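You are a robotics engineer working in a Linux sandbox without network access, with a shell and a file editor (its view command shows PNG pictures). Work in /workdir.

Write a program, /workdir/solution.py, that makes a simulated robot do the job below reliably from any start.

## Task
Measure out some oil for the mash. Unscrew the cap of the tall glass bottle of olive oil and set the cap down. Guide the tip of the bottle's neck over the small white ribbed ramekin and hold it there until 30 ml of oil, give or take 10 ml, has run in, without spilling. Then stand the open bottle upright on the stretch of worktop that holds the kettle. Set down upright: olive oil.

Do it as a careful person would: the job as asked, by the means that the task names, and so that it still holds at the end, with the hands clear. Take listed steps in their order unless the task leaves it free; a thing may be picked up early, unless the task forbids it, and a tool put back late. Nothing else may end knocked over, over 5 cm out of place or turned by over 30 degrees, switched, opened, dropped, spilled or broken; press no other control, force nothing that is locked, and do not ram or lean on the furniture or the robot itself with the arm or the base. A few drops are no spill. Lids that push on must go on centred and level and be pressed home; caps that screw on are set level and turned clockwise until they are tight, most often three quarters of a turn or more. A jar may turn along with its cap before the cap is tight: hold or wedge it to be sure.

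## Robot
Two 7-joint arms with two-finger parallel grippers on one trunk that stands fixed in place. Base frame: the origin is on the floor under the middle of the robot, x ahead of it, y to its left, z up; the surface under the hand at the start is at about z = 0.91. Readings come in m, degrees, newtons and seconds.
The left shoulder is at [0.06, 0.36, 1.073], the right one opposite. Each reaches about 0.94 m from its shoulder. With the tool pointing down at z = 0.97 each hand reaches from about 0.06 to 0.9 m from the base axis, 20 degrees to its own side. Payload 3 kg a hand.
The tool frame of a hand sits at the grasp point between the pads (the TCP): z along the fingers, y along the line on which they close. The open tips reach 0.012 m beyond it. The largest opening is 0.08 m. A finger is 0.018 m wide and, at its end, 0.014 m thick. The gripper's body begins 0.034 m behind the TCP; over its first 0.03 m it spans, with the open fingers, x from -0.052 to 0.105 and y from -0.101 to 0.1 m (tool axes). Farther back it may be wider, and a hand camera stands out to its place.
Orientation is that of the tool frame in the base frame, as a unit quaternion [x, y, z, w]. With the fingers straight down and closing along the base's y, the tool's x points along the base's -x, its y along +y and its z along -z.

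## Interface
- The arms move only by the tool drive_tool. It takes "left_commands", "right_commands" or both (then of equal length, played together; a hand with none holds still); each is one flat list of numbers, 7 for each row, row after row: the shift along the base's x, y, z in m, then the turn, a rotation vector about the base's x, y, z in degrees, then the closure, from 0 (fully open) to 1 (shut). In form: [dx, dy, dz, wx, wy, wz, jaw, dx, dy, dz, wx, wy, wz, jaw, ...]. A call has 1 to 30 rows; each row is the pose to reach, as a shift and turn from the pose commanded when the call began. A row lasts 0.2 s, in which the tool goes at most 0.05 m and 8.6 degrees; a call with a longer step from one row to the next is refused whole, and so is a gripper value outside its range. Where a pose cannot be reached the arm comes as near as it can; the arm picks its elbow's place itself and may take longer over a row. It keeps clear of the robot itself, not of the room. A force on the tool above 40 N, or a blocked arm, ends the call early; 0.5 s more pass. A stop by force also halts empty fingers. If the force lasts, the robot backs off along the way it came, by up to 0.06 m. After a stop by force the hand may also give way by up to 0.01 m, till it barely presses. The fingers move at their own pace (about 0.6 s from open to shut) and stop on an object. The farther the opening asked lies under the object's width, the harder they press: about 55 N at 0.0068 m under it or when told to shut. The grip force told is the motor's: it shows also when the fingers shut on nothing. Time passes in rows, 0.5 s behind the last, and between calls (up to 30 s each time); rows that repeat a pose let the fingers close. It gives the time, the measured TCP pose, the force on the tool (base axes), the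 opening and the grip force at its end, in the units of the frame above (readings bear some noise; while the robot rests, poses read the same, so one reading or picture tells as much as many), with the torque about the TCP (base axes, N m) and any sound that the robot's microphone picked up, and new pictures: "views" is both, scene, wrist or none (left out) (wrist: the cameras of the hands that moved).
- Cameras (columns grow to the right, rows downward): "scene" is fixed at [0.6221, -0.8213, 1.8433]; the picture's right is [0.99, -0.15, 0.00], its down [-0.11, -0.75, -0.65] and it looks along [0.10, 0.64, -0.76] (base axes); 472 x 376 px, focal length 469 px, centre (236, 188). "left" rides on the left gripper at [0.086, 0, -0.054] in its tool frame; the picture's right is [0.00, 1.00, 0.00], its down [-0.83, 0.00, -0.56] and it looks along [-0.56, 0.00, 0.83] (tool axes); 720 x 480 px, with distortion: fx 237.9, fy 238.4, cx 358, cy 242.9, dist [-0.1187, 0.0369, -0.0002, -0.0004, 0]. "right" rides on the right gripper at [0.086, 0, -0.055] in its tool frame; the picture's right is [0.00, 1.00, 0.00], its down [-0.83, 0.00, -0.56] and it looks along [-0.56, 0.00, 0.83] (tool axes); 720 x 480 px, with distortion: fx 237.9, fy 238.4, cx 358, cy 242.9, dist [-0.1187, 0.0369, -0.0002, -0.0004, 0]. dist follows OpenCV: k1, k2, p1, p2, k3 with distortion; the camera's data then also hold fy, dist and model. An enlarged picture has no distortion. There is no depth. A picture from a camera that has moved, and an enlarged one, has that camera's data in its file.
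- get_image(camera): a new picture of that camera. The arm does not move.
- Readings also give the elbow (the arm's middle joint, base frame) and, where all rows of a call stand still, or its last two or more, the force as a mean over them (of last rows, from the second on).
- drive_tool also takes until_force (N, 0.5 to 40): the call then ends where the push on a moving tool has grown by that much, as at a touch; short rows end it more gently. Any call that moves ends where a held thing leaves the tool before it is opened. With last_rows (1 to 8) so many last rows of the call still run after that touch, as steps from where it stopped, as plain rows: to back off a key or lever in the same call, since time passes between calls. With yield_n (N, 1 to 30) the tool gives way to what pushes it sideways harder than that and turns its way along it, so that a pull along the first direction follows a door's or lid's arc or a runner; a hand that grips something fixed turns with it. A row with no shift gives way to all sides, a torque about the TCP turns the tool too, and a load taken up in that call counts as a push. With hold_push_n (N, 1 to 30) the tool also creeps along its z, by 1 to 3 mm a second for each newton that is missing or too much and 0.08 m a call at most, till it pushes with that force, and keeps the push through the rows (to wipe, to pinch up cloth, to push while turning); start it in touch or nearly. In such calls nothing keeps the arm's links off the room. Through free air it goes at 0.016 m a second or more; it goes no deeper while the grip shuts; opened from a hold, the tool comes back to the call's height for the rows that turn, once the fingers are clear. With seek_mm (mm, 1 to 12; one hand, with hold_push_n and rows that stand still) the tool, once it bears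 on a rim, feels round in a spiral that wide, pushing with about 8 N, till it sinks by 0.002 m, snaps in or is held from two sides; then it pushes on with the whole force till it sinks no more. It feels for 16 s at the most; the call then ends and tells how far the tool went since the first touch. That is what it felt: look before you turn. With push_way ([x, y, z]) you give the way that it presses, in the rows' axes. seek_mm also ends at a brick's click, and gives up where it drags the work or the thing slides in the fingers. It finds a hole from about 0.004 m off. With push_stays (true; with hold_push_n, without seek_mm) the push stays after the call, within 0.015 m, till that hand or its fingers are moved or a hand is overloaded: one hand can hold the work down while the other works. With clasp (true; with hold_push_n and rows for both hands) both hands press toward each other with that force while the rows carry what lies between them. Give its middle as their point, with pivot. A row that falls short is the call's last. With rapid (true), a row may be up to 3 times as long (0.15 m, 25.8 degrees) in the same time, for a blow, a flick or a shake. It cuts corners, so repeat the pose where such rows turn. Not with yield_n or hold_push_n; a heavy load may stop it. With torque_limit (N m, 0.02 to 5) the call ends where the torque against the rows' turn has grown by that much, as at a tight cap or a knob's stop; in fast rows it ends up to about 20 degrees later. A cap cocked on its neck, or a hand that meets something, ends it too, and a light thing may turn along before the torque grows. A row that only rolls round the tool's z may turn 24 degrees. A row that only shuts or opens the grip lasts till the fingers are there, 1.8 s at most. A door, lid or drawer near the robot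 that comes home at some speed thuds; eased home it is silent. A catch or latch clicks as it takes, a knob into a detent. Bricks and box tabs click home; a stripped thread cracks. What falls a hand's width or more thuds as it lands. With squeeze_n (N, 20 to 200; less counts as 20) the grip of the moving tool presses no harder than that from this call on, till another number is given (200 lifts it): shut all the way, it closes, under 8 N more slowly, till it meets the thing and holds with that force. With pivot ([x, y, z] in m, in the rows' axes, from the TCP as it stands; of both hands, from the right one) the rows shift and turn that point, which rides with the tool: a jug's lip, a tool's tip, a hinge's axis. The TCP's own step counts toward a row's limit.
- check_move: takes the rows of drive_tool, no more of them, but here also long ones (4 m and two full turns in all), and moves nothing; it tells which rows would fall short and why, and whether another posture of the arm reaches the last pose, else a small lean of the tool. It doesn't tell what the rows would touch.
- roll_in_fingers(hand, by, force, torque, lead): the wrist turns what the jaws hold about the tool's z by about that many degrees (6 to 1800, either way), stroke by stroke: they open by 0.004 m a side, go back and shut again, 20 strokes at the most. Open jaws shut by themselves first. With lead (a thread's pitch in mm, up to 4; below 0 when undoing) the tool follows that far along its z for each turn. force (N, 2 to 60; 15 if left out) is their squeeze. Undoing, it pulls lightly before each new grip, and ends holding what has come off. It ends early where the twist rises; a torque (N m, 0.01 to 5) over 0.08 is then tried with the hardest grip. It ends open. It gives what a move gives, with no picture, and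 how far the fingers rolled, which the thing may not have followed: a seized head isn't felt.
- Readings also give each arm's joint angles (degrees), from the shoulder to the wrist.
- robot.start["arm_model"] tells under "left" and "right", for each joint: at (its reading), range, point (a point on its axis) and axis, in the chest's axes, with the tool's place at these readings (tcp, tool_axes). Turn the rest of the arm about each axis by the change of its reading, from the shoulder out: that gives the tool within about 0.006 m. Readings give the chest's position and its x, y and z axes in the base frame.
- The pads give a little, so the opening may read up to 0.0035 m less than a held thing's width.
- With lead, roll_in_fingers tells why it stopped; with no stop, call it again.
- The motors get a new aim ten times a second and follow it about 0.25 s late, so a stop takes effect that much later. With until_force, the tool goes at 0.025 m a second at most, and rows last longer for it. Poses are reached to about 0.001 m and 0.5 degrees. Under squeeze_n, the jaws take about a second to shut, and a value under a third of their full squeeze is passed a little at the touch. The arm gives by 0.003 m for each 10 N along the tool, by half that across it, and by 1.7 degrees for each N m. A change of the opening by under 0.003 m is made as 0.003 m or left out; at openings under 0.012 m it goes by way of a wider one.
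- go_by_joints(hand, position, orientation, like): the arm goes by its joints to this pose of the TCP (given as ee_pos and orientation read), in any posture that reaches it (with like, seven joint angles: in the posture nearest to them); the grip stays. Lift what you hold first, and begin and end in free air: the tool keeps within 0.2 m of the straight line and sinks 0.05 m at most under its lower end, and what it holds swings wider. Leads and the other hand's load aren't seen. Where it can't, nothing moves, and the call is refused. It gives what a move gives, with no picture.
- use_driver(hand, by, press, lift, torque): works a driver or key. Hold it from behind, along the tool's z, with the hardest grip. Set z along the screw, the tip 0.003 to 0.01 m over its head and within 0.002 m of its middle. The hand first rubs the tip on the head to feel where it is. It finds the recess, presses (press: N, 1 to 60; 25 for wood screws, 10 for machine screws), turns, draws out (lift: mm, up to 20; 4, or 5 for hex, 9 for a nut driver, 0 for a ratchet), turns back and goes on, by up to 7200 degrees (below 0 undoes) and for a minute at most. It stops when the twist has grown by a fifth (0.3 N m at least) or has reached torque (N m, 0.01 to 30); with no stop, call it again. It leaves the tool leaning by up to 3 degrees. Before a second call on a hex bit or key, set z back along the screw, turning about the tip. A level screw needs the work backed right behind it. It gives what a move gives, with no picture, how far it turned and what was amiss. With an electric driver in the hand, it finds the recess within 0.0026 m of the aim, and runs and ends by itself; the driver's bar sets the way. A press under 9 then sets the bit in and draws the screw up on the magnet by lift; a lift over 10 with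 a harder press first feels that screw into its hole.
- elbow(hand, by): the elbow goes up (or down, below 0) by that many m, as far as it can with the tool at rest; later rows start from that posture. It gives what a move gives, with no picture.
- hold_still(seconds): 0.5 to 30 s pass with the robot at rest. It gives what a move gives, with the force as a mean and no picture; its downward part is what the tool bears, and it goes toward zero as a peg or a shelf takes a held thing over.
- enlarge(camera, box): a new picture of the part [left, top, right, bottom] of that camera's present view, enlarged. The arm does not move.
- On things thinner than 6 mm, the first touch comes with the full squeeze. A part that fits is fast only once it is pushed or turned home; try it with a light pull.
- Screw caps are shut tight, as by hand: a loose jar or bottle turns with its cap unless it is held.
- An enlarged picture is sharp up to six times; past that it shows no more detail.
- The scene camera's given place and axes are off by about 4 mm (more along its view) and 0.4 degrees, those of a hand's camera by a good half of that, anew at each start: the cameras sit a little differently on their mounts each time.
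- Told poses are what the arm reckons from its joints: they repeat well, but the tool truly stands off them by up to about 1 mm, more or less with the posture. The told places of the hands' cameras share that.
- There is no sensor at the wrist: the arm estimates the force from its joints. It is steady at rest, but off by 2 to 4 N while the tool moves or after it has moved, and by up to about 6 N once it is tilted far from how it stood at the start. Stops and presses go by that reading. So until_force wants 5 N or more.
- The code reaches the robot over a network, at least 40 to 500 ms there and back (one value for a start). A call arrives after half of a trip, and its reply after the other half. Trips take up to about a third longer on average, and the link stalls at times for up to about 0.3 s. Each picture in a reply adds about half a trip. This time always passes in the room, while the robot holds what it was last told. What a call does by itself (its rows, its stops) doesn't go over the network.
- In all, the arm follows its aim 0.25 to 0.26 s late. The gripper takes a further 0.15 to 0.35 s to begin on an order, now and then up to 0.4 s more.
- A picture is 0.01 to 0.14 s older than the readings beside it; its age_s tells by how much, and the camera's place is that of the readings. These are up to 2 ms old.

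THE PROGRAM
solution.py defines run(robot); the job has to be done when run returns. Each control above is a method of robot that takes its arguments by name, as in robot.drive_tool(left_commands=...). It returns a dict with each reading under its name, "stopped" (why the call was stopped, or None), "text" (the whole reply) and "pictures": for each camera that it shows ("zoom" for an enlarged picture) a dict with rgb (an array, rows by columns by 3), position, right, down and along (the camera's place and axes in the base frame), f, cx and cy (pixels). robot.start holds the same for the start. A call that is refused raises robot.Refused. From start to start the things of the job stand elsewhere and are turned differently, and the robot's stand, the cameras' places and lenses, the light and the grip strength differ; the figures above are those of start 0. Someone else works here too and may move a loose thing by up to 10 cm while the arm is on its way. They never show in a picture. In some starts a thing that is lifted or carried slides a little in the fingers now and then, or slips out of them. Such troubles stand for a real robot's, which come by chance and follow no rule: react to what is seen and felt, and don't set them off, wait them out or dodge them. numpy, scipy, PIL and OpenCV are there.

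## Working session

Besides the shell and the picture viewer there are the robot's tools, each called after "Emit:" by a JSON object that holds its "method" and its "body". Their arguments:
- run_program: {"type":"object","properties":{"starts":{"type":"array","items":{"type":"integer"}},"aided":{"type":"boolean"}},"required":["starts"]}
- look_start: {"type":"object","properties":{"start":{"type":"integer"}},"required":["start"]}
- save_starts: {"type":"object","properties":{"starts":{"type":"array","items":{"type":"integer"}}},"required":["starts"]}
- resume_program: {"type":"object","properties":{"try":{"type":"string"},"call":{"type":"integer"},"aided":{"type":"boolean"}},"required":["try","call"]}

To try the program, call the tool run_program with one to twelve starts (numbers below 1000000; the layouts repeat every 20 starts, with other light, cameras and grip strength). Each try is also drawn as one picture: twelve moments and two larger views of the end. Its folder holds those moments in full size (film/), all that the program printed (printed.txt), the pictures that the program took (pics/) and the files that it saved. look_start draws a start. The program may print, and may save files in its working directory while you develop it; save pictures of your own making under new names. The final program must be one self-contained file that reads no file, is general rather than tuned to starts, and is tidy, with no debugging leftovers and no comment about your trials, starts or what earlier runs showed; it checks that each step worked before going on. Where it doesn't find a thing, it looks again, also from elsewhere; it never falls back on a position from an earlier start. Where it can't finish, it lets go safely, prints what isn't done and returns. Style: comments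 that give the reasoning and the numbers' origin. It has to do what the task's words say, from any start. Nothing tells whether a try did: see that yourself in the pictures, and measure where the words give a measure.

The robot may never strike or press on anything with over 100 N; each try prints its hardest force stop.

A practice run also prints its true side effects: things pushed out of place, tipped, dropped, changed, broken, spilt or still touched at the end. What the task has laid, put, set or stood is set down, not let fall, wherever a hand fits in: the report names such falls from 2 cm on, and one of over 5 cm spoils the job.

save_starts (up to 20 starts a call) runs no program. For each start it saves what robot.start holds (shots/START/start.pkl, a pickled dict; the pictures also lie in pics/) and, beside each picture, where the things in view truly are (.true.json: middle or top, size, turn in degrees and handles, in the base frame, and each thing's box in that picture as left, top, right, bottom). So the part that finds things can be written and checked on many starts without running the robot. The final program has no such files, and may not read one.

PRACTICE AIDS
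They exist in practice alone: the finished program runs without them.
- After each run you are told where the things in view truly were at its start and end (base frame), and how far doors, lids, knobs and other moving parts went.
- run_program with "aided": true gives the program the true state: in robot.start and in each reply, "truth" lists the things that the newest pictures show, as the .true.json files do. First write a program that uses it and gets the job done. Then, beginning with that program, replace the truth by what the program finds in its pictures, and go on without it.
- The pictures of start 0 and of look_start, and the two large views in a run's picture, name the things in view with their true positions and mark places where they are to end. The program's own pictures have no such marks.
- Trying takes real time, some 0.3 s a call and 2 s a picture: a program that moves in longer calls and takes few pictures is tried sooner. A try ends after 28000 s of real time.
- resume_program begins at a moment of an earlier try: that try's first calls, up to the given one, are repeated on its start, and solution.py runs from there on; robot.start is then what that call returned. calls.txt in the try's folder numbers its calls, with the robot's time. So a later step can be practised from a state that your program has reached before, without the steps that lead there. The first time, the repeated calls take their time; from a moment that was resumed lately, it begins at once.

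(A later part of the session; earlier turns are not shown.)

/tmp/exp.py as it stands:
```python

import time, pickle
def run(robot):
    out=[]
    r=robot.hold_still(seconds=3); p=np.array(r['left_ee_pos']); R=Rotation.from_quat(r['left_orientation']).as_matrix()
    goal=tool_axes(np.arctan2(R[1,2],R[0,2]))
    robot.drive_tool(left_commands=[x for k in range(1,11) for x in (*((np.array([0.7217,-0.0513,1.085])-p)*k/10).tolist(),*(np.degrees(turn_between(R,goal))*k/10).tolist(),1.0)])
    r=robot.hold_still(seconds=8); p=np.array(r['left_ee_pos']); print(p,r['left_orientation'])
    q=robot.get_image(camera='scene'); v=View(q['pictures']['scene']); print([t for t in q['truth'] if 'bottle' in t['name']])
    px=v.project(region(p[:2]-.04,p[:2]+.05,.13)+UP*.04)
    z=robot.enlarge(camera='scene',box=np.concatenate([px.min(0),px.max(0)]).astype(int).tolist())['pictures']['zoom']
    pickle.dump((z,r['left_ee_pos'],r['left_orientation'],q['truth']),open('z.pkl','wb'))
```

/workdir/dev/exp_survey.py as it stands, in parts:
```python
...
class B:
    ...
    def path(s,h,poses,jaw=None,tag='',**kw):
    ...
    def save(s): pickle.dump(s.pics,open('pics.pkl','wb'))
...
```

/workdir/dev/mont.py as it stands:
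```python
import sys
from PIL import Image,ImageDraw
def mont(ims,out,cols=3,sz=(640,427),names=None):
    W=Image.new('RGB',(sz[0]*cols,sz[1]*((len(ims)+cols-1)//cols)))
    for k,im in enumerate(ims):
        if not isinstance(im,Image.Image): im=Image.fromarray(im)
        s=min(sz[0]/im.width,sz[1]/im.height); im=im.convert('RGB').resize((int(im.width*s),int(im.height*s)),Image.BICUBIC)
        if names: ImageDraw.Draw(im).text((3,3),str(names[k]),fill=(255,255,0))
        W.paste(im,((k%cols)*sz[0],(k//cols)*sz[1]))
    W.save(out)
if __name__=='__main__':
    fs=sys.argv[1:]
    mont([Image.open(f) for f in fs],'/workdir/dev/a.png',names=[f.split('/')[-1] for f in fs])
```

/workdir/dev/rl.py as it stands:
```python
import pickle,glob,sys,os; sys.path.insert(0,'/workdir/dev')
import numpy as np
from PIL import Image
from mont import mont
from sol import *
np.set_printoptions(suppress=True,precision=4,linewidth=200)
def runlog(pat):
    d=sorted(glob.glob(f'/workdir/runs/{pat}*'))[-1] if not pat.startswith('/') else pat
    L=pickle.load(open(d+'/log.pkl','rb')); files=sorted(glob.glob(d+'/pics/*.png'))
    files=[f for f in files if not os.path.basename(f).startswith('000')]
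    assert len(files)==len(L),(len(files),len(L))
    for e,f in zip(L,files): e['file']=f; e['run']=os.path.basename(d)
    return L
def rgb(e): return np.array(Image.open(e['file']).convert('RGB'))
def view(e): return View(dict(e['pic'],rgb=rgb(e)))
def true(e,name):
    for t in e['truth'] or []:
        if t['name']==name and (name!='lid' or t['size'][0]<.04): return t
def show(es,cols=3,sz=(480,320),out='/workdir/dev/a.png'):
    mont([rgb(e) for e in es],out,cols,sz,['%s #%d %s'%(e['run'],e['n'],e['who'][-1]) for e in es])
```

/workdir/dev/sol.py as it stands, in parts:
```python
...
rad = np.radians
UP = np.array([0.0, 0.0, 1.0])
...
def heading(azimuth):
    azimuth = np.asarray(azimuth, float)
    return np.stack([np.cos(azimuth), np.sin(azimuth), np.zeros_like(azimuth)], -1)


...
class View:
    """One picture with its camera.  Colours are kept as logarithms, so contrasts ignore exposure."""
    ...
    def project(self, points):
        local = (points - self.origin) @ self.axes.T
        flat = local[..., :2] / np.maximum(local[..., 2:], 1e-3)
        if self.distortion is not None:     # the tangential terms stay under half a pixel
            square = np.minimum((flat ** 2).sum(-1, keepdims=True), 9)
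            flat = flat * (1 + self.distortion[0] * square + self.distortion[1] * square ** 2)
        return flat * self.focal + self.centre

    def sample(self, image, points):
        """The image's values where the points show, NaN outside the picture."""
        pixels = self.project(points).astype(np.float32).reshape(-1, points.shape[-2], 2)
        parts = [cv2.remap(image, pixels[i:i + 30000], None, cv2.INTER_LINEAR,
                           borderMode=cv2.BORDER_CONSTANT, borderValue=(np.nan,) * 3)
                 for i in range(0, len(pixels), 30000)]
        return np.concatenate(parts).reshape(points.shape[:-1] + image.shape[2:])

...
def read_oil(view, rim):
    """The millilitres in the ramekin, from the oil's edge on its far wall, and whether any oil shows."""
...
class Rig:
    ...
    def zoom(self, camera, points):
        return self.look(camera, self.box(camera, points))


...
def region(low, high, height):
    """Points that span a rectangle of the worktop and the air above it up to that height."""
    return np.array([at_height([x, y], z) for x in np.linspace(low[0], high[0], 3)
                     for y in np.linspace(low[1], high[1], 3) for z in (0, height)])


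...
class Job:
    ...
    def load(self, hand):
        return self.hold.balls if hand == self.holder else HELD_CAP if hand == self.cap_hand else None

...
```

```bash
cd /workdir; cat > /tmp/a.py <<'E'
import sys,time; sys.path.insert(0,'dev')
from rl import *
ims=[]
for r in ('015','014'):
    z,p,q,t=pickle.load(open(f'runs/{r}_start5/z.pkl','rb')); v=View(z)
    foot=np.array([0.741,-0.0555,0.956]); n=heading(rad(-102.)); a=heading(rad(-12.))
    H,Y=np.meshgrid(np.arange(.13,-.03,-.0002),np.arange(-.05,.05,.0002),indexing='ij')
    im=np.nan_to_num(v.sample(v.rgb,foot+n*.031+Y[...,None]*a+H[...,None]*UP)); im=np.clip(im*2.2,0,255).astype(np.uint8).copy()
    for k in range(0,800,50): cv2.line(im,(0,k),(12,k),(255,0,0),1); cv2.putText(im,'%d'%(130-k//5),(14,k+4),0,.35,(255,0,0))
    ims.append(im)
Image.fromarray(np.hstack(ims)).save('dev/a.png')
E
python3 /tmp/a.py
```

```text
(no output)
```

View /workdir/dev/a.png

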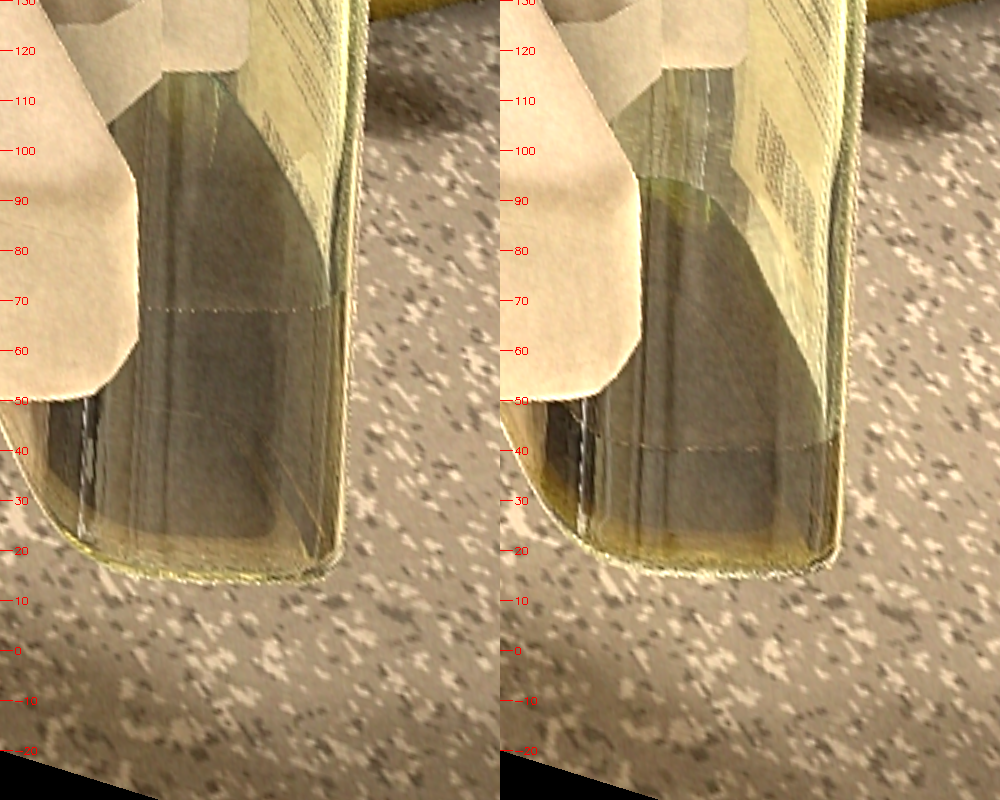

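```bash
cd /workdir; grep -E "^#(18[5-9]|19[0-2]) " runs/012_start5/printed.txt | cut -c1-130; grep -E "^#(1[0-9][0-9]) .*hold_" runs/012_start5/printed.txt | grep -v meter
```

```text
#185  pour enlar right
#186 241.8 pour/right_bottle drive l [0.7126, -0.0305, 1.0646] F[1.8, 0.2, -2.0] gap 0.0608 q[32, 24, 3, 106, -148, 45, -25]
#187 244.6 park/travel/hop go_by r [0.6253, -0.0753, 1.3284] F[0.2, 1.8, -1.3] gap 0.0799 q[8, 24, 34, 51, -20, 106, 65] dq 1.3
#188 246.1 park/travel/hop go_by r [0.5952, -0.163, 1.3748] F[0.9, -0.5, -1.5] gap 0.0799 q[5, 7, 21, 66, -11, 101, 37] dq 0.8
#189 247.7 park/travel/hop go_by r [0.5446, -0.2798, 1.4148] F[-1.6, -0.4, 0.3] gap 0.0799 q[5, -10, 5, 82, -1, 96, 9] dq 0.7
#190 249.3 stand_bottle/carry drive l [0.7127, -0.0307, 1.0648] F[1.9, -0.3, -3.3] gap 0.0608 q[32, 24, 2, 106, -148, 45, -25]
#191  stand_bottle/carry get_i left
#192 250.5 stand_bottle/carry drive l [0.7113, -0.0289, 1.0648] F[2.6, 0.1, -3.3] gap 0.0608 q[32, 24, 2, 106, -146, 46, -26]
#104 166.6 pour hold_ 
#141 199.0 pour hold_ 
#184 236.1 pour hold_ 
```

Emit:
{"method": "resume_program", "body": {"try": "012_start5", "call": 190, "aided": true}}

```text
start 5: the program ran to its end; ended at 265 s after 5 calls; force stops 0; side effects: oil is still touched; picture: runs/016_start5/film.png
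truly, at the start (base frame, m): olive oil bottle middle [0.642, -0.133, 1.054], turned -73.0 degrees; ramekin middle [0.765, 0.094, 0.933], turned -39.0 degrees; right kitchen unit worktop top [0.788, -0.099, 0.91], turned -90.0 degrees; lid middle [0.642, -0.133, 1.191], turned -73.0 degrees
truly, at the end (base frame, m): olive oil bottle middle [0.741, -0.056, 1.1], turned -102.0 degrees; ramekin middle [0.765, 0.094, 0.933], turned -39.0 degrees; right kitchen unit worktop top [0.788, -0.099, 0.91], turned -90.0 degrees; kettle lid middle [0.899, -0.175, 1.125], turned to -0.0 degrees (shut 0.0, open 82.0); kettle switch middle [0.801, -0.227, 0.948], turned to 0.0 degrees (shut 0.0, open 14.0); kettle middle [0.898, -0.203, 1.024], turned -90.0 degrees; kettle base middle [0.898, -0.172, 0.921], turned -90.0 degrees; sponge middle [0.89, 0.09, 0.926]; tumbler middle [0.663, -0.3, 0.956], turned 180.0 degrees; kitchen unit cupboard drawer middle [0.726, -0.096, 0.779], slid to 0.0 (shut 0.0, open 0.475); lid middle [0.998, 0.09, 1.124], turned -90.0 degrees; dish soap middle [0.998, 0.09, 1.021], turned -90.0 degrees; lid middle [0.8, -0.323, 0.92], turned 175.0 degrees
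truly, parts that move: kettle switch turns from 0 (shut) to 14 (open) degrees: 0 at the start, 0 to 0 on the way, 0 at the end; kettle lid turns from 0 (shut) to 82 (open) degrees: -0 at the start, -0 to -0 on the way, -0 at the end; kitchen unit cupboard drawer slides from 0 (shut) to 475 (open) mm: 0 at the start, 0 to 0 on the way, 0 at the end
[ 0.7216 -0.0511  1.0849] [0.702, -0.075, 0.704, 0.074]
[{'name': 'olive oil bottle', 'centre': [0.741, -0.056, 1.1], 'size': [0.062, 0.062, 0.288], 'yaw': -102.0, 'tilt': 2, 'foot_top_z': [0.955, 1.245]}]
```

```bash
cd /workdir; cat > /tmp/a.py <<'E'
import sys,time; sys.path.insert(0,'dev')
from rl import *
ims=[]
for r in ('015','016','014'):
    z,p,q,t=pickle.load(open(f'runs/{r}_start5/z.pkl','rb')); v=View(z)
    foot=np.array([0.741,-0.0555,0.956]); n=heading(rad(-102.)); a=heading(rad(-12.))
    H,Y=np.meshgrid(np.arange(.09,.005,-.0001),np.arange(-.03,.025,.0001),indexing='ij')
    im=np.nan_to_num(v.sample(v.rgb,foot+n*.031+Y[...,None]*a+H[...,None]*UP)); im=np.clip(im*2.2,0,255).astype(np.uint8).copy()
    for k in range(0,850,50): cv2.line(im,(0,k),(12,k),(255,0,0),1); cv2.putText(im,'%d'%(90-k//10),(14,k+4),0,.35,(255,0,0))
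    pr=im[:,200:330].astype(float).mean((1,2)); d=pr-cv2.GaussianBlur(pr[:,None],(0,0),12)[:,0]
    print(r,[round(90-i/10,1) for i in np.argsort(-d[20:650])[:4]+20], 'foot',90-(700+np.argmax(np.abs(np.diff(pr[700:800]))))/10)
    ims.append(im)
Image.fromarray(np.hstack(ims)).save('dev/a.png')
E
python3 /tmp/a.py
```

```text
015 [np.float64(68.3), np.float64(68.4), np.float64(68.2), np.float64(68.5)] foot 13.299999999999997
016 [np.float64(55.0), np.float64(54.9), np.float64(55.1), np.float64(54.8)] foot 15.700000000000003
014 [np.float64(40.4), np.float64(40.5), np.float64(40.3), np.float64(40.6)] foot 15.5
```

View /workdir/dev/a.png

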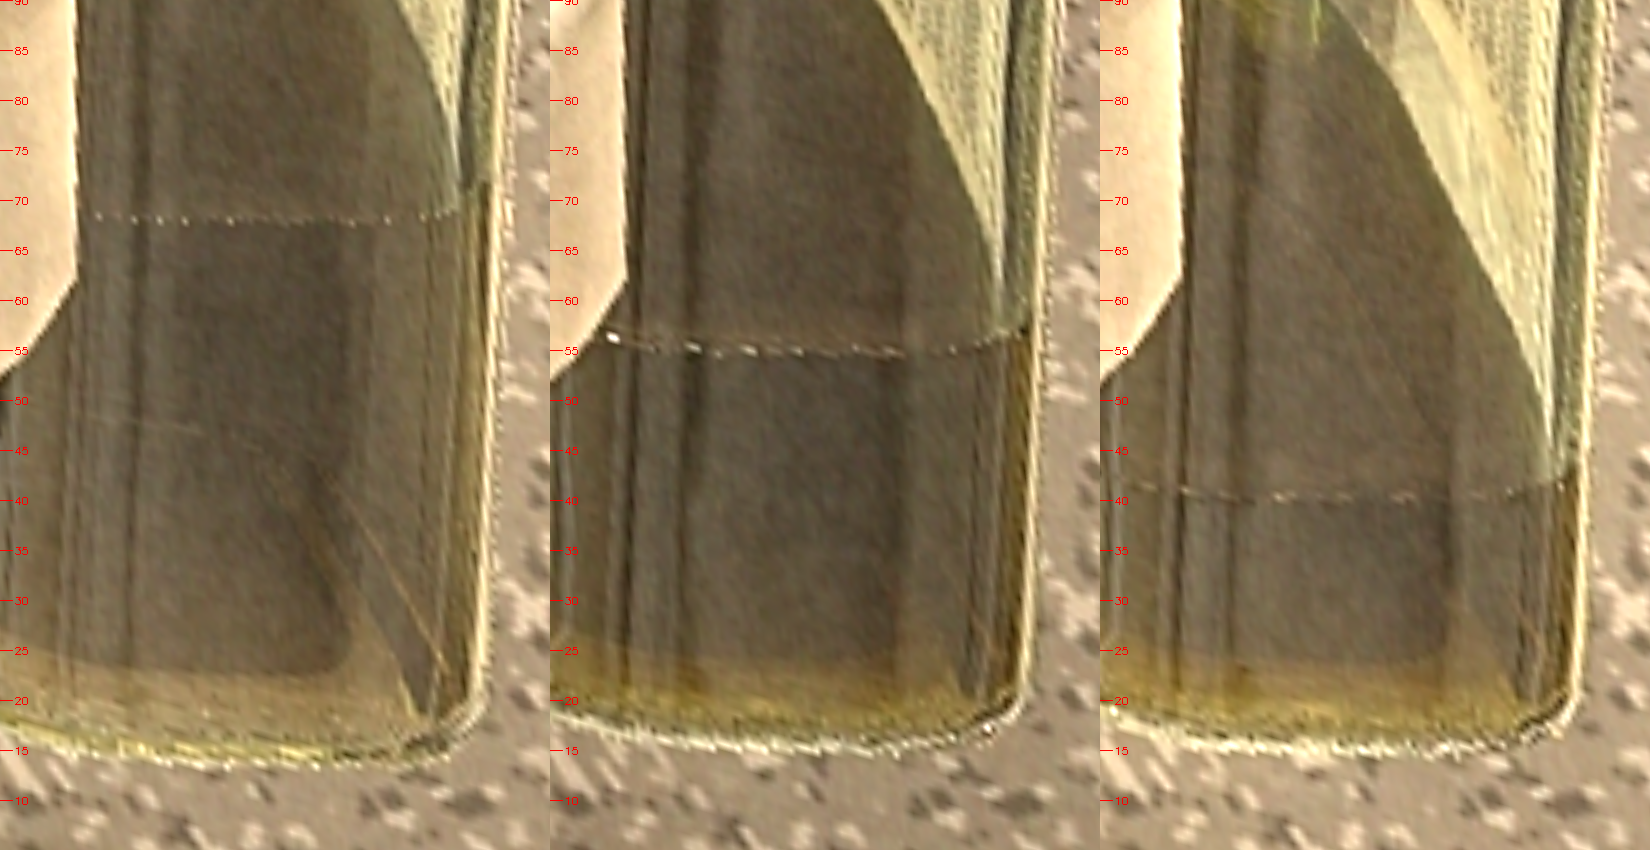

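```bash
cd /workdir; sed -i 's/range(1,11)/range(1,17)/; s#\*k/10#*k/16#g' /tmp/exp.py; cat dev/sol.py /tmp/exp.py > solution.py; grep -n "k/16" solution.py | cut -c1-150
```

```text
1670:    robot.drive_tool(left_commands=[x for k in range(1,17) for x in (*((np.array([0.7217,-0.0513,1.085])-p)*k/16).tolist(),*(np.degrees(turn_betw
```

Emit:
{"method": "resume_program", "body": {"try": "012_start5", "call": 93, "aided": true}}

```text
start 5: the program ran to its end; ended at 173 s after 5 calls; force stops 0; side effects: oil is still touched; picture: runs/017_start5/film.png
truly, at the start (base frame, m): olive oil bottle middle [0.642, -0.133, 1.054], turned -73.0 degrees; ramekin middle [0.765, 0.094, 0.933], turned -39.0 degrees; right kitchen unit worktop top [0.788, -0.099, 0.91], turned -90.0 degrees; lid middle [0.642, -0.133, 1.191], turned -73.0 degrees
truly, at the end (base frame, m): olive oil bottle middle [0.738, -0.056, 1.102], turned -102.0 degrees; ramekin middle [0.765, 0.094, 0.933], turned -39.0 degrees; right kitchen unit worktop top [0.788, -0.099, 0.91], turned -90.0 degrees; kettle lid middle [0.899, -0.175, 1.125], turned to -0.0 degrees (shut 0.0, open 82.0); kettle switch middle [0.801, -0.227, 0.948], turned to 0.0 degrees (shut 0.0, open 14.0); kettle middle [0.898, -0.203, 1.024], turned -90.0 degrees; kettle base middle [0.898, -0.172, 0.921], turned -90.0 degrees; sponge middle [0.89, 0.09, 0.926]; tumbler middle [0.663, -0.3, 0.956], turned 180.0 degrees; kitchen unit cupboard drawer middle [0.726, -0.096, 0.779], slid to 0.0 (shut 0.0, open 0.475); lid middle [0.998, 0.09, 1.124], turned -90.0 degrees; dish soap middle [0.998, 0.09, 1.021], turned -90.0 degrees; lid middle [0.8, -0.323, 0.92], turned 175.0 degrees
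truly, parts that move: kettle lid turns from 0 (shut) to 82 (open) degrees: -0 at the start, -0 to -0 on the way, -0 at the end; kettle switch turns from 0 (shut) to 14 (open) degrees: 0 at the start, 0 to 0 on the way, 0 at the end; kitchen unit cupboard drawer slides from 0 (shut) to 475 (open) mm: 0 at the start, 0 to 0 on the way, 0 at the end
[ 0.7211 -0.0513  1.0845] [0.703, -0.073, 0.703, 0.073]
[{'name': 'olive oil bottle', 'centre': [0.738, -0.056, 1.102], 'size': [0.062, 0.062, 0.288], 'yaw': -102.0, 'tilt': 2, 'foot_top_z': [0.957, 1.247]}]
```

Emit:
{"method": "resume_program", "body": {"try": "012_start5", "call": 105, "aided": true}}

```text
start 5: the program ran to its end; ended at 184 s after 5 calls; force stops 0; side effects: oil is still touched; picture: runs/018_start5/film.png
truly, at the start (base frame, m): olive oil bottle middle [0.642, -0.133, 1.054], turned -73.0 degrees; ramekin middle [0.765, 0.094, 0.933], turned -39.0 degrees; right kitchen unit worktop top [0.788, -0.099, 0.91], turned -90.0 degrees; lid middle [0.642, -0.133, 1.191], turned -73.0 degrees
truly, at the end (base frame, m): olive oil bottle middle [0.74, -0.056, 1.1], turned -102.0 degrees; ramekin middle [0.765, 0.094, 0.933], turned -39.0 degrees; right kitchen unit worktop top [0.788, -0.099, 0.91], turned -90.0 degrees; kettle lid middle [0.899, -0.175, 1.125], turned to -0.0 degrees (shut 0.0, open 82.0); kettle switch middle [0.801, -0.227, 0.948], turned to 0.0 degrees (shut 0.0, open 14.0); kettle middle [0.898, -0.203, 1.024], turned -90.0 degrees; kettle base middle [0.898, -0.172, 0.921], turned -90.0 degrees; sponge middle [0.89, 0.09, 0.926]; tumbler middle [0.663, -0.3, 0.956], turned 180.0 degrees; kitchen unit cupboard drawer middle [0.726, -0.096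, 0.779], slid to 0.0 (shut 0.0, open 0.475); lid middle [0.998, 0.09, 1.124], turned -90.0 degrees; dish soap middle [0.998, 0.09, 1.021], turned -90.0 degrees; lid middle [0.8, -0.323, 0.92], turned 175.0 degrees
truly, parts that move: kettle switch turns from 0 (shut) to 14 (open) degrees: 0 at the start, 0 to 0 on the way, 0 at the end; kettle lid turns from 0 (shut) to 82 (open) degrees: -0 at the start, -0 to -0 on the way, -0 at the end; kitchen unit cupboard drawer slides from 0 (shut) to 475 (open) mm: 0 at the start, 0 to 0 on the way, 0 at the end
[ 0.7211 -0.0514  1.085 ] [0.702, -0.075, 0.705, 0.073]
[{'name': 'olive oil bottle', 'centre': [0.74, -0.056, 1.1], 'size': [0.062, 0.062, 0.288], 'yaw': -102.0, 'tilt': 2, 'foot_top_z': [0.955, 1.245]}]
```

```bash
cd /workdir; sed -i "s/('015','016','014')/('015','017','018','016')/; s/np.arange(-.03,.025,.0001)/np.arange(-.018,.022,.0001)/; s/200:330/80:210/" /tmp/a.py; python3 /tmp/a.py
```

```text
015 [np.float64(68.3), np.float64(68.4), np.float64(68.2), np.float64(68.5)] foot 13.299999999999997
017 [np.float64(71.4), np.float64(71.5), np.float64(71.3), np.float64(71.6)] foot 18.799999999999997
018 [np.float64(62.4), np.float64(62.3), np.float64(62.5), np.float64(62.2)] foot 15.799999999999997
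016 [np.float64(55.0), np.float64(54.9), np.float64(55.1), np.float64(54.8)] foot 15.700000000000003
```

View /workdir/dev/a.png

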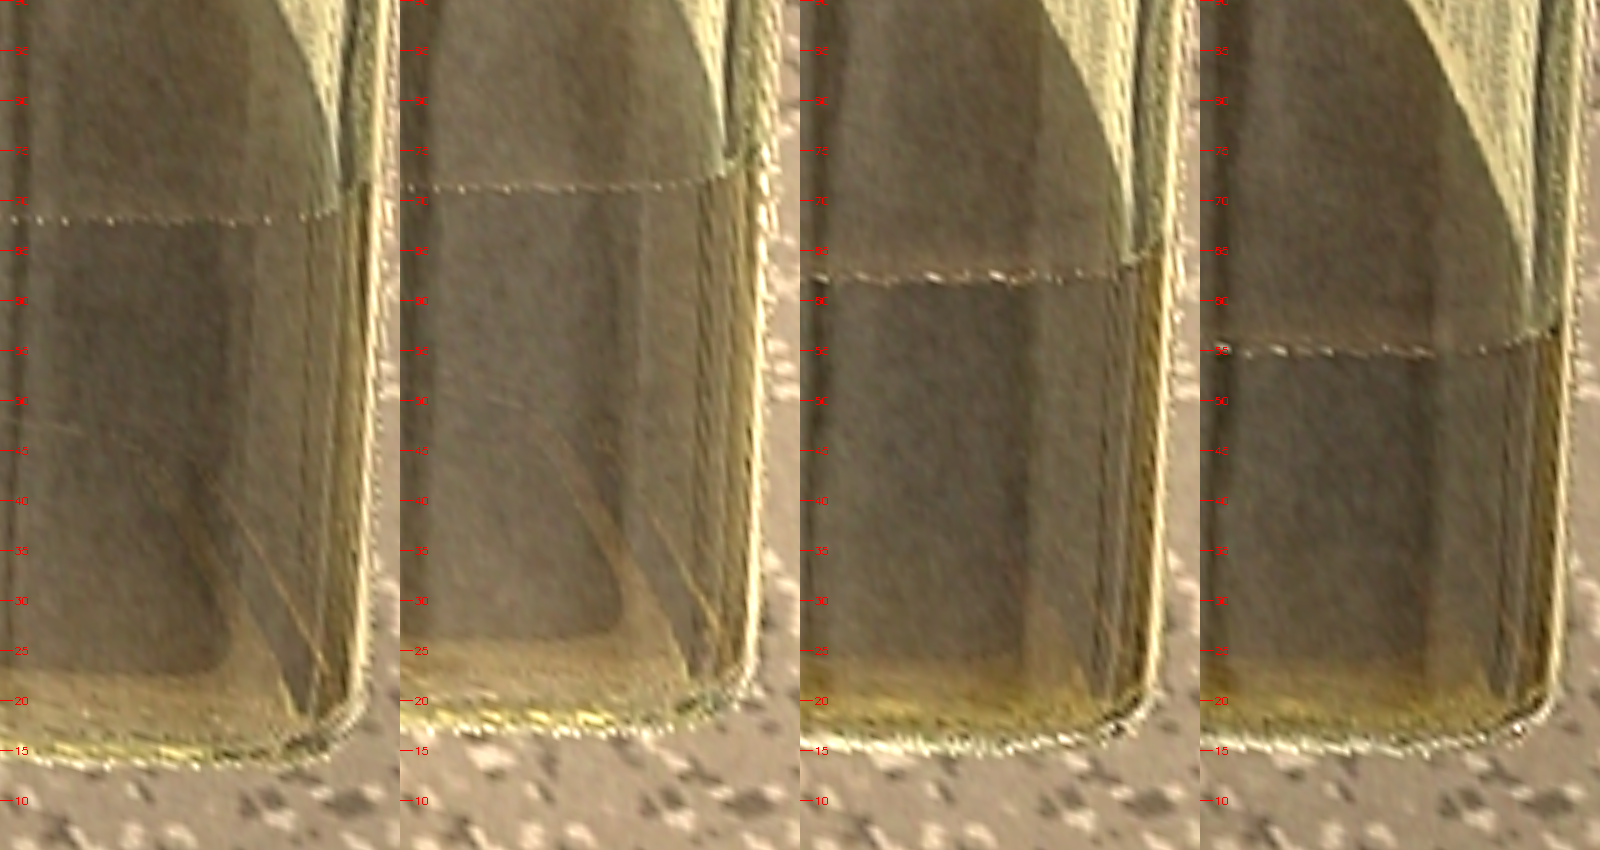

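```bash
cd /workdir; ls runs/013_start5/pics | head -4;  ls runs/013_start5/pics/*.png | wc -l; cat > /tmp/a.py <<'E'
import sys,time; sys.path.insert(0,'dev')
from rl import *
cams=pickle.load(open('runs/013_start5/cams.pkl','rb')); files=sorted(glob.glob('runs/013_start5/pics/*zoom.png'))[-(len(cams)-3):]
print(len(cams),len(files))
rim=np.array([0.7608,0.0956,0.9567]); ims=[]; lab=[]
for i in (0,1,2,3,5,9,11,21,24,41,44,64):
    im=np.array(Image.open(files[i]).convert('RGB')); v=View(dict(cams[i],rgb=im))
    c=v.project(rim-UP*.015).astype(int); ims.append(np.clip(im[max(0,c[1]-190):c[1]+190,max(0,c[0]-220):c[0]+220]*1.7,0,255).astype(np.uint8)); lab.append('%d %.1f'%(i,read_oil(v,rim)[0]))
mont(ims,'dev/a.png',4,(440,380),lab)
E
python3 /tmp/a.py
```

```text
117_right.json
117_right.png
121_zoom.json
121_zoom.png
106
105 102
```

View /workdir/dev/a.png

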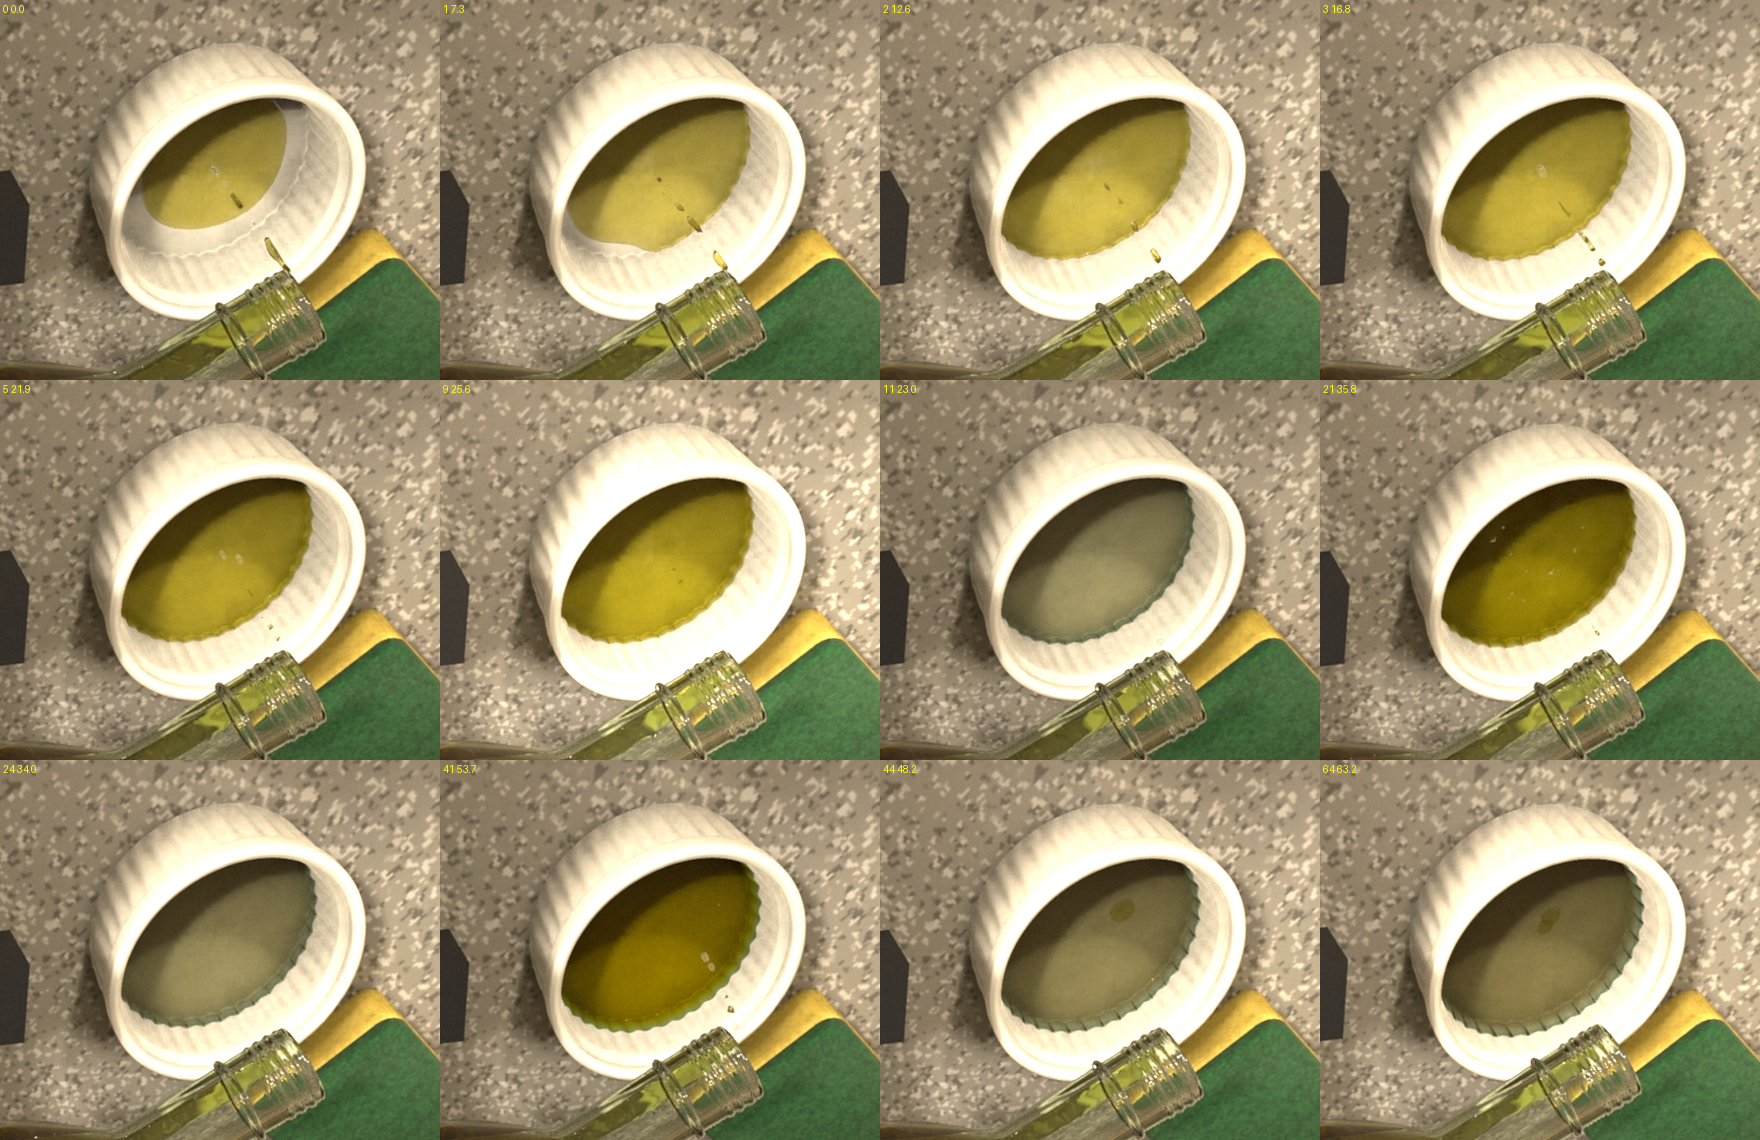

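```bash
cd /workdir; grep -E " (180|213|247)\.[0-9] s" runs/013_start5/calls.txt
```

```text
124 180.4 s hold_still
125 180.7 s enlarge
166 213.7 s hold_still
167 213.9 s enlarge
208 247.1 s hold_still
209 247.3 s enlarge
```

Emit:
{"method": "resume_program", "body": {"try": "013_start5", "call": 124}}

```text
start 5: the program crashed; ended at 197 s after 4 calls; force stops 0; side effects: oil is still touched; picture: runs/019_start5/film.png
truly, at the start (base frame, m): olive oil bottle middle [0.642, -0.133, 1.054], turned -73.0 degrees; ramekin middle [0.765, 0.094, 0.933], turned -39.0 degrees; right kitchen unit worktop top [0.788, -0.099, 0.91], turned -90.0 degrees; lid middle [0.642, -0.133, 1.191], turned -73.0 degrees
truly, at the end (base frame, m): olive oil bottle middle [0.747, -0.057, 1.097], turned -102.0 degrees; ramekin middle [0.765, 0.094, 0.933], turned -39.0 degrees; right kitchen unit worktop top [0.788, -0.099, 0.91], turned -90.0 degrees; kettle lid middle [0.899, -0.175, 1.125], turned to -0.0 degrees (shut 0.0, open 82.0); kettle switch middle [0.801, -0.227, 0.948], turned to 0.0 degrees (shut 0.0, open 14.0); kettle middle [0.898, -0.203, 1.024], turned -90.0 degrees; kettle base middle [0.898, -0.172, 0.921], turned -90.0 degrees; sponge middle [0.89, 0.09, 0.926]; tumbler middle [0.663, -0.3, 0.956], turned 180.0 degrees; kitchen unit cupboard drawer middle [0.726, -0.096, 0.779], slid to 0.0 (shut 0.0, open 0.475); lid middle [0.998, 0.09, 1.124], turned -90.0 degrees; dish soap middle [0.998, 0.09, 1.021], turned -90.0 degrees; lid middle [0.8, -0.323, 0.92], turned 175.0 degrees
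truly, parts that move: kettle switch turns from 0 (shut) to 14 (open) degrees: 0 at the start, 0 to 0 on the way, 0 at the end; kettle lid turns from 0 (shut) to 82 (open) degrees: -0 at the start, -0 to -0 on the way, -0 at the end; kitchen unit cupboard drawer slides from 0 (shut) to 475 (open) mm: 0 at the start, 0 to 0 on the way, 0 at the end
[ 0.7211 -0.0513  1.0852] [0.703, -0.073, 0.704, 0.073]
Traceback (most recent call last):
  File "solution.py", line 1672, in run
    q=robot.get_image(camera='scene'); v=View(q['pictures']['scene']); print([t for t in q['truth'] if 'bottle' in t['name']])
                                                                                         ~^^^^^^^^^
KeyError: 'truth'
```

Emit:
{"method": "resume_program", "body": {"try": "013_start5", "call": 124, "aided": true}}

```text
start 5: the program ran to its end; ended at 198 s after 5 calls; force stops 0; side effects: oil is still touched; picture: runs/020_start5/film.png
truly, at the start (base frame, m): olive oil bottle middle [0.642, -0.133, 1.054], turned -73.0 degrees; ramekin middle [0.765, 0.094, 0.933], turned -39.0 degrees; right kitchen unit worktop top [0.788, -0.099, 0.91], turned -90.0 degrees; lid middle [0.642, -0.133, 1.191], turned -73.0 degrees
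truly, at the end (base frame, m): olive oil bottle middle [0.741, -0.056, 1.101], turned -102.0 degrees; ramekin middle [0.765, 0.094, 0.933], turned -39.0 degrees; right kitchen unit worktop top [0.788, -0.099, 0.91], turned -90.0 degrees; kettle lid middle [0.899, -0.175, 1.125], turned to -0.0 degrees (shut 0.0, open 82.0); kettle switch middle [0.801, -0.227, 0.948], turned to 0.0 degrees (shut 0.0, open 14.0); kettle middle [0.898, -0.203, 1.024], turned -90.0 degrees; kettle base middle [0.898, -0.172, 0.921], turned -90.0 degrees; sponge middle [0.89, 0.09, 0.926]; tumbler middle [0.663, -0.3, 0.956], turned 180.0 degrees; kitchen unit cupboard drawer middle [0.726, -0.096, 0.779], slid to 0.0 (shut 0.0, open 0.475); lid middle [0.998, 0.09, 1.124], turned -90.0 degrees; dish soap middle [0.998, 0.09, 1.021], turned -90.0 degrees; lid middle [0.8, -0.323, 0.92], turned 175.0 degrees
truly, parts that move: kettle switch turns from 0 (shut) to 14 (open) degrees: 0 at the start, 0 to 0 on the way, 0 at the end; kettle lid turns from 0 (shut) to 82 (open) degrees: -0 at the start, -0 to -0 on the way, -0 at the end; kitchen unit cupboard drawer slides from 0 (shut) to 475 (open) mm: 0 at the start, 0 to 0 on the way, 0 at the end
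[ 0.7213 -0.0513  1.0856] [0.703, -0.074, 0.703, 0.074]
[{'name': 'olive oil bottle', 'centre': [0.741, -0.056, 1.101], 'size': [0.062, 0.062, 0.288], 'yaw': -102.0, 'tilt': 2, 'foot_top_z': [0.955, 1.246]}]
```

Emit:
{"method": "resume_program", "body": {"try": "013_start5", "call": 166, "aided": true}}

```text
start 5: the program ran to its end; ended at 231 s after 5 calls; force stops 0; side effects: oil is still touched; picture: runs/021_start5/film.png
truly, at the start (base frame, m): olive oil bottle middle [0.642, -0.133, 1.054], turned -73.0 degrees; ramekin middle [0.765, 0.094, 0.933], turned -39.0 degrees; right kitchen unit worktop top [0.788, -0.099, 0.91], turned -90.0 degrees; lid middle [0.642, -0.133, 1.191], turned -73.0 degrees
truly, at the end (base frame, m): olive oil bottle middle [0.74, -0.056, 1.1], turned -103.0 degrees; ramekin middle [0.765, 0.094, 0.933], turned -39.0 degrees; right kitchen unit worktop top [0.788, -0.099, 0.91], turned -90.0 degrees; kettle lid middle [0.899, -0.175, 1.125], turned to -0.0 degrees (shut 0.0, open 82.0); kettle switch middle [0.801, -0.227, 0.948], turned to 0.0 degrees (shut 0.0, open 14.0); kettle middle [0.898, -0.203, 1.024], turned -90.0 degrees; kettle base middle [0.898, -0.172, 0.921], turned -90.0 degrees; sponge middle [0.89, 0.09, 0.926]; tumbler middle [0.663, -0.3, 0.956], turned 180.0 degrees; kitchen unit cupboard drawer middle [0.726, -0.096, 0.779], slid to 0.0 (shut 0.0, open 0.475); lid middle [0.998, 0.09, 1.124], turned -90.0 degrees; dish soap middle [0.998, 0.09, 1.021], turned -90.0 degrees; lid middle [0.8, -0.323, 0.92], turned 175.0 degrees
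truly, parts that move: kettle switch turns from 0 (shut) to 14 (open) degrees: 0 at the start, 0 to 0 on the way, 0 at the end; kettle lid turns from 0 (shut) to 82 (open) degrees: -0 at the start, -0 to -0 on the way, -0 at the end; kitchen unit cupboard drawer slides from 0 (shut) to 475 (open) mm: 0 at the start, 0 to 0 on the way, 0 at the end
[ 0.7211 -0.051   1.085 ] [0.703, -0.077, 0.703, 0.077]
[{'name': 'olive oil bottle', 'centre': [0.74, -0.056, 1.1], 'size': [0.062, 0.062, 0.288], 'yaw': -103.0, 'tilt': 2, 'foot_top_z': [0.955, 1.245]}]
```

Emit:
{"method": "resume_program", "body": {"try": "013_start5", "call": 208, "aided": true}}

```text
start 5: the program ran to its end; ended at 264 s after 5 calls; force stops 0; side effects: oil is still touched; picture: runs/022_start5/film.png
truly, at the start (base frame, m): olive oil bottle middle [0.642, -0.133, 1.054], turned -73.0 degrees; ramekin middle [0.765, 0.094, 0.933], turned -39.0 degrees; right kitchen unit worktop top [0.788, -0.099, 0.91], turned -90.0 degrees; lid middle [0.642, -0.133, 1.191], turned -73.0 degrees
truly, at the end (base frame, m): olive oil bottle middle [0.74, -0.056, 1.1], turned -102.0 degrees; ramekin middle [0.765, 0.094, 0.933], turned -39.0 degrees; right kitchen unit worktop top [0.788, -0.099, 0.91], turned -90.0 degrees; kettle lid middle [0.899, -0.175, 1.125], turned to -0.0 degrees (shut 0.0, open 82.0); kettle switch middle [0.801, -0.227, 0.948], turned to 0.0 degrees (shut 0.0, open 14.0); kettle middle [0.898, -0.203, 1.024], turned -90.0 degrees; sponge middle [0.89, 0.09, 0.926]; kettle base middle [0.898, -0.172, 0.921], turned -90.0 degrees; tumbler middle [0.663, -0.3, 0.956], turned 180.0 degrees; kitchen unit cupboard drawer middle [0.726, -0.096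, 0.779], slid to 0.0 (shut 0.0, open 0.475); lid middle [0.998, 0.09, 1.124], turned -90.0 degrees; dish soap middle [0.998, 0.09, 1.021], turned -90.0 degrees; lid middle [0.8, -0.323, 0.92], turned 175.0 degrees
truly, parts that move: kettle switch turns from 0 (shut) to 14 (open) degrees: 0 at the start, 0 to 0 on the way, 0 at the end; kettle lid turns from 0 (shut) to 82 (open) degrees: -0 at the start, -0 to -0 on the way, -0 at the end; kitchen unit cupboard drawer slides from 0 (shut) to 475 (open) mm: 0 at the start, 0 to 0 on the way, 0 at the end
[ 0.721  -0.0508  1.085 ] [0.703, -0.075, 0.703, 0.075]
[{'name': 'olive oil bottle', 'centre': [0.74, -0.056, 1.1], 'size': [0.062, 0.062, 0.288], 'yaw': -102.0, 'tilt': 2, 'foot_top_z': [0.955, 1.245]}]
```

```bash
cd /workdir; sed -i "s/('015','017','018','016')/('020','021','022','014')/" /tmp/a.py; cat > /tmp/a.py <<'E'
import sys,time; sys.path.insert(0,'dev')
from rl import *
ims=[]
for r in ('015','018','020','016','021','022','014'):
    z,p,q,t=pickle.load(open(f'runs/{r}_start5/z.pkl','rb')); v=View(z); b=[x for x in t if 'bottle' in x['name']][0]
    foot=np.array(b['centre'])-[0,0,.144]; n=heading(rad(-102.)); a=heading(rad(-12.))
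    H,Y=np.meshgrid(np.arange(.08,.005,-.0001),np.arange(-.024,.02,.0001),indexing='ij')
    im=np.nan_to_num(v.sample(v.rgb,foot+n*.031+Y[...,None]*a+H[...,None]*UP)); im=np.clip(im*2.2,0,255).astype(np.uint8).copy()
    pr=im[:,180:290].astype(float).mean((1,2)); d=pr-cv2.GaussianBlur(pr[:,None],(0,0),12)[:,0]
    lv=80-(np.argmax(d[20:500])+20)/10; ft=80-(np.argmax(d[600:720])+600)/10
    print(r,b['centre'],b['tilt'],'%.1f %.1f -> %.1f'%(lv,ft,lv-ft))
    ims.append(im[::2,::2])
Image.fromarray(np.hstack(ims)).save('dev/a.png')
E
python3 /tmp/a.py
```

```text
015 [0.741, -0.056, 1.1] 3 68.7 14.1 -> 54.6
018 [0.74, -0.056, 1.1] 2 63.0 16.0 -> 47.0
020 [0.741, -0.056, 1.101] 2 60.3 14.9 -> 45.4
016 [0.741, -0.056, 1.1] 2 55.4 15.7 -> 39.7
021 [0.74, -0.056, 1.1] 2 55.2 15.4 -> 39.8
022 [0.74, -0.056, 1.1] 2 50.8 16.0 -> 34.8
014 [0.741, -0.055, 1.1] 2 39.9 14.4 -> 25.5
```

```bash
cd /workdir
cat > /tmp/exp.py <<'E'

def run(robot):
    r=robot.get_image(camera='right'); v=View(r['pictures']['right']); rim=np.array([0.7608,0.0956,0.9567])
    px=v.project(np.concatenate([region(rim[:2]-.055,rim[:2]+.055,.046),rim[None]+[0,0,.08]]))
    box=np.concatenate([px.min(0),px.max(0)]).astype(int).tolist()
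    def look(): return read_oil(View(robot.enlarge(camera='right',box=box)['pictures']['zoom']),rim)[0]
    def still(s):
        r=robot.hold_still(seconds=s); print('%.1f'%r['time'],r['left_ft_force'],r['left_moment'],end=' '); return r
    for s in (.5,.5,.5,3,3): r=still(s); print()
    R=Rotation.from_quat(r['left_orientation']).as_matrix()
    R2=Rotation.from_rotvec(R[:,2]*rad(1)).as_matrix()@R
    S=1.0 if R2[2,0]<R[2,0] else -1.0
    r=robot.drive_tool(left_commands=[0,0,0,*(R[:,2]*4.5*S).tolist(),1.0]); print(r['time'],r['left_ft_force'],r['left_moment'])
    for s in [.5]*10+[2]*4+[10]*2: still(s); print('%.1f'%look())
    print(r['text'])
E
cat dev/sol.py /tmp/exp.py > solution.py
```

```text
(no output)
```

Emit:
{"method": "resume_program", "body": {"try": "012_start5", "call": 93}}

```text
start 5: the program ran to its end; ended at 218 s after 39 calls; force stops 0; side effects: oil tipped; oil is still touched; picture: runs/023_start5/film.png
truly, at the start (base frame, m): olive oil bottle middle [0.642, -0.133, 1.054], turned -73.0 degrees; ramekin middle [0.765, 0.094, 0.933], turned -39.0 degrees; right kitchen unit worktop top [0.788, -0.099, 0.91], turned -90.0 degrees; lid middle [0.642, -0.133, 1.191], turned -73.0 degrees
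truly, at the end (base frame, m): olive oil bottle middle [0.728, -0.039, 1.029], turned 76.0 degrees; ramekin middle [0.765, 0.094, 0.933], turned -39.0 degrees; right kitchen unit worktop top [0.788, -0.099, 0.91], turned -90.0 degrees; kettle switch middle [0.801, -0.227, 0.948], turned to 0.0 degrees (shut 0.0, open 14.0); kettle middle [0.898, -0.203, 1.024], turned -90.0 degrees; kettle lid middle [0.899, -0.175, 1.125], turned to -0.0 degrees (shut 0.0, open 82.0); kettle base middle [0.898, -0.172, 0.921], turned -90.0 degrees; sponge middle [0.89, 0.09, 0.926]; kitchen unit cupboard drawer middle [0.726, -0.096, 0.779], slid to 0.0 (shut 0.0, open 0.475); tumbler middle [0.663, -0.3, 0.956], turned 180.0 degrees; lid middle [0.8, -0.323, 0.92], turned 175.0 degrees; dish soap middle [0.998, 0.09, 1.021], turned -90.0 degrees; lid middle [0.998, 0.09, 1.124], turned -90.0 degrees
truly, parts that move: kettle switch turns from 0 (shut) to 14 (open) degrees: 0 at the start, 0 to 0 on the way, 0 at the end; kettle lid turns from 0 (shut) to 82 (open) degrees: -0 at the start, -0 to -0 on the way, -0 at the end; kitchen unit cupboard drawer slides from 0 (shut) to 475 (open) mm: 0 at the start, 0 to 0 on the way, 0 at the end
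157.0 [0.0, -0.2, -2.9] [0.01, 0.15, -0.39] 
158.2 [0.0, -0.3, -2.9] [0.02, 0.15, -0.4] 
159.4 [0.0, -0.3, -2.9] [0.02, 0.14, -0.39] 
163.1 [0.0, -0.3, -3.0] [0.02, 0.13, -0.4] 
166.8 [0.1, -0.4, -2.9] [0.02, 0.14, -0.38] 
167.7 [1.2, 0.1, -3.3] [-0.04, 0.16, -0.42]
168.9 [1.2, 0.1, -3.2] [-0.06, 0.16, -0.43] 18.8
170.5 [1.3, 0.1, -3.0] [-0.05, 0.17, -0.43] 36.2
172.0 [1.2, 0.0, -2.9] [-0.05, 0.16, -0.42] 46.4
173.6 [1.2, 0.1, -2.9] [-0.05, 0.16, -0.42] 54.8
175.2 [1.3, 0.1, -2.8] [-0.06, 0.16, -0.43] 58.8
176.8 [1.3, 0.1, -2.7] [-0.06, 0.16, -0.43] 62.3
178.3 [1.3, 0.2, -2.8] [-0.06, 0.14, -0.43] 66.3
179.9 [1.3, 0.1, -2.8] [-0.06, 0.14, -0.43] 68.0
181.4 [1.2, 0.1, -2.8] [-0.06, 0.15, -0.43] 71.1
183.0 [1.2, 0.1, -2.7] [-0.06, 0.15, -0.43] 72.5
186.0 [1.3, 0.0, -2.7] [-0.05, 0.15, -0.42] 74.7
189.1 [1.3, 0.1, -2.7] [-0.05, 0.15, -0.43] 76.9
192.2 [1.3, 0.1, -2.7] [-0.05, 0.14, -0.43] 77.8
195.2 [1.3, 0.1, -2.7] [-0.05, 0.15, -0.43] 79.1
206.3 [1.3, 0.0, -2.6] [-0.06, 0.16, -0.42] 78.0
217.3 [1.2, 0.2, -2.7] [-0.06, 0.14, -0.44] 78.2
time: 167.7
left_ee_pos: [0.7077, -0.0532, 1.0327]
left_orientation: [0.524, 0.477, 0.412, 0.573]
left_ft_force: [1.2, 0.1, -3.3]
left_moment: [-0.04, 0.16, -0.42]
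left_finger_gap: 0.0608
left_finger_force: 47.3
left_joint angles: [19.8, 29.8, 18.8, 104.6, -148.6, 51.5, 65.7]
left_elbow: [0.2622, 0.259, 1.309]
right_ee_pos: [0.5777, 0.0602, 1.2837]
right_orientation: [0.426, 0.898, -0.032, 0.102]
right_ft_force: [-1.6, 0.2, -0.7]
right_moment: [-0.09, -0.31, 0.01]
right_finger_gap: 0.0799
right_finger_force: 0.0
right_joint angles: [14.5, 37.2, 58.9, 46.7, -46.0, 110.0, 102.1]
right_elbow: [0.26, -0.235, 1.2991]
left joints allow a turn about the tool's z of: [360.0, -80.0]
chest position: [-0.0001, -0.0001, 1.073]
chest axes: [[1.0, 0.0, -0.0001], [0.0, 1.0, 0.0], [0.0001, 0.0, 1.0]]
```

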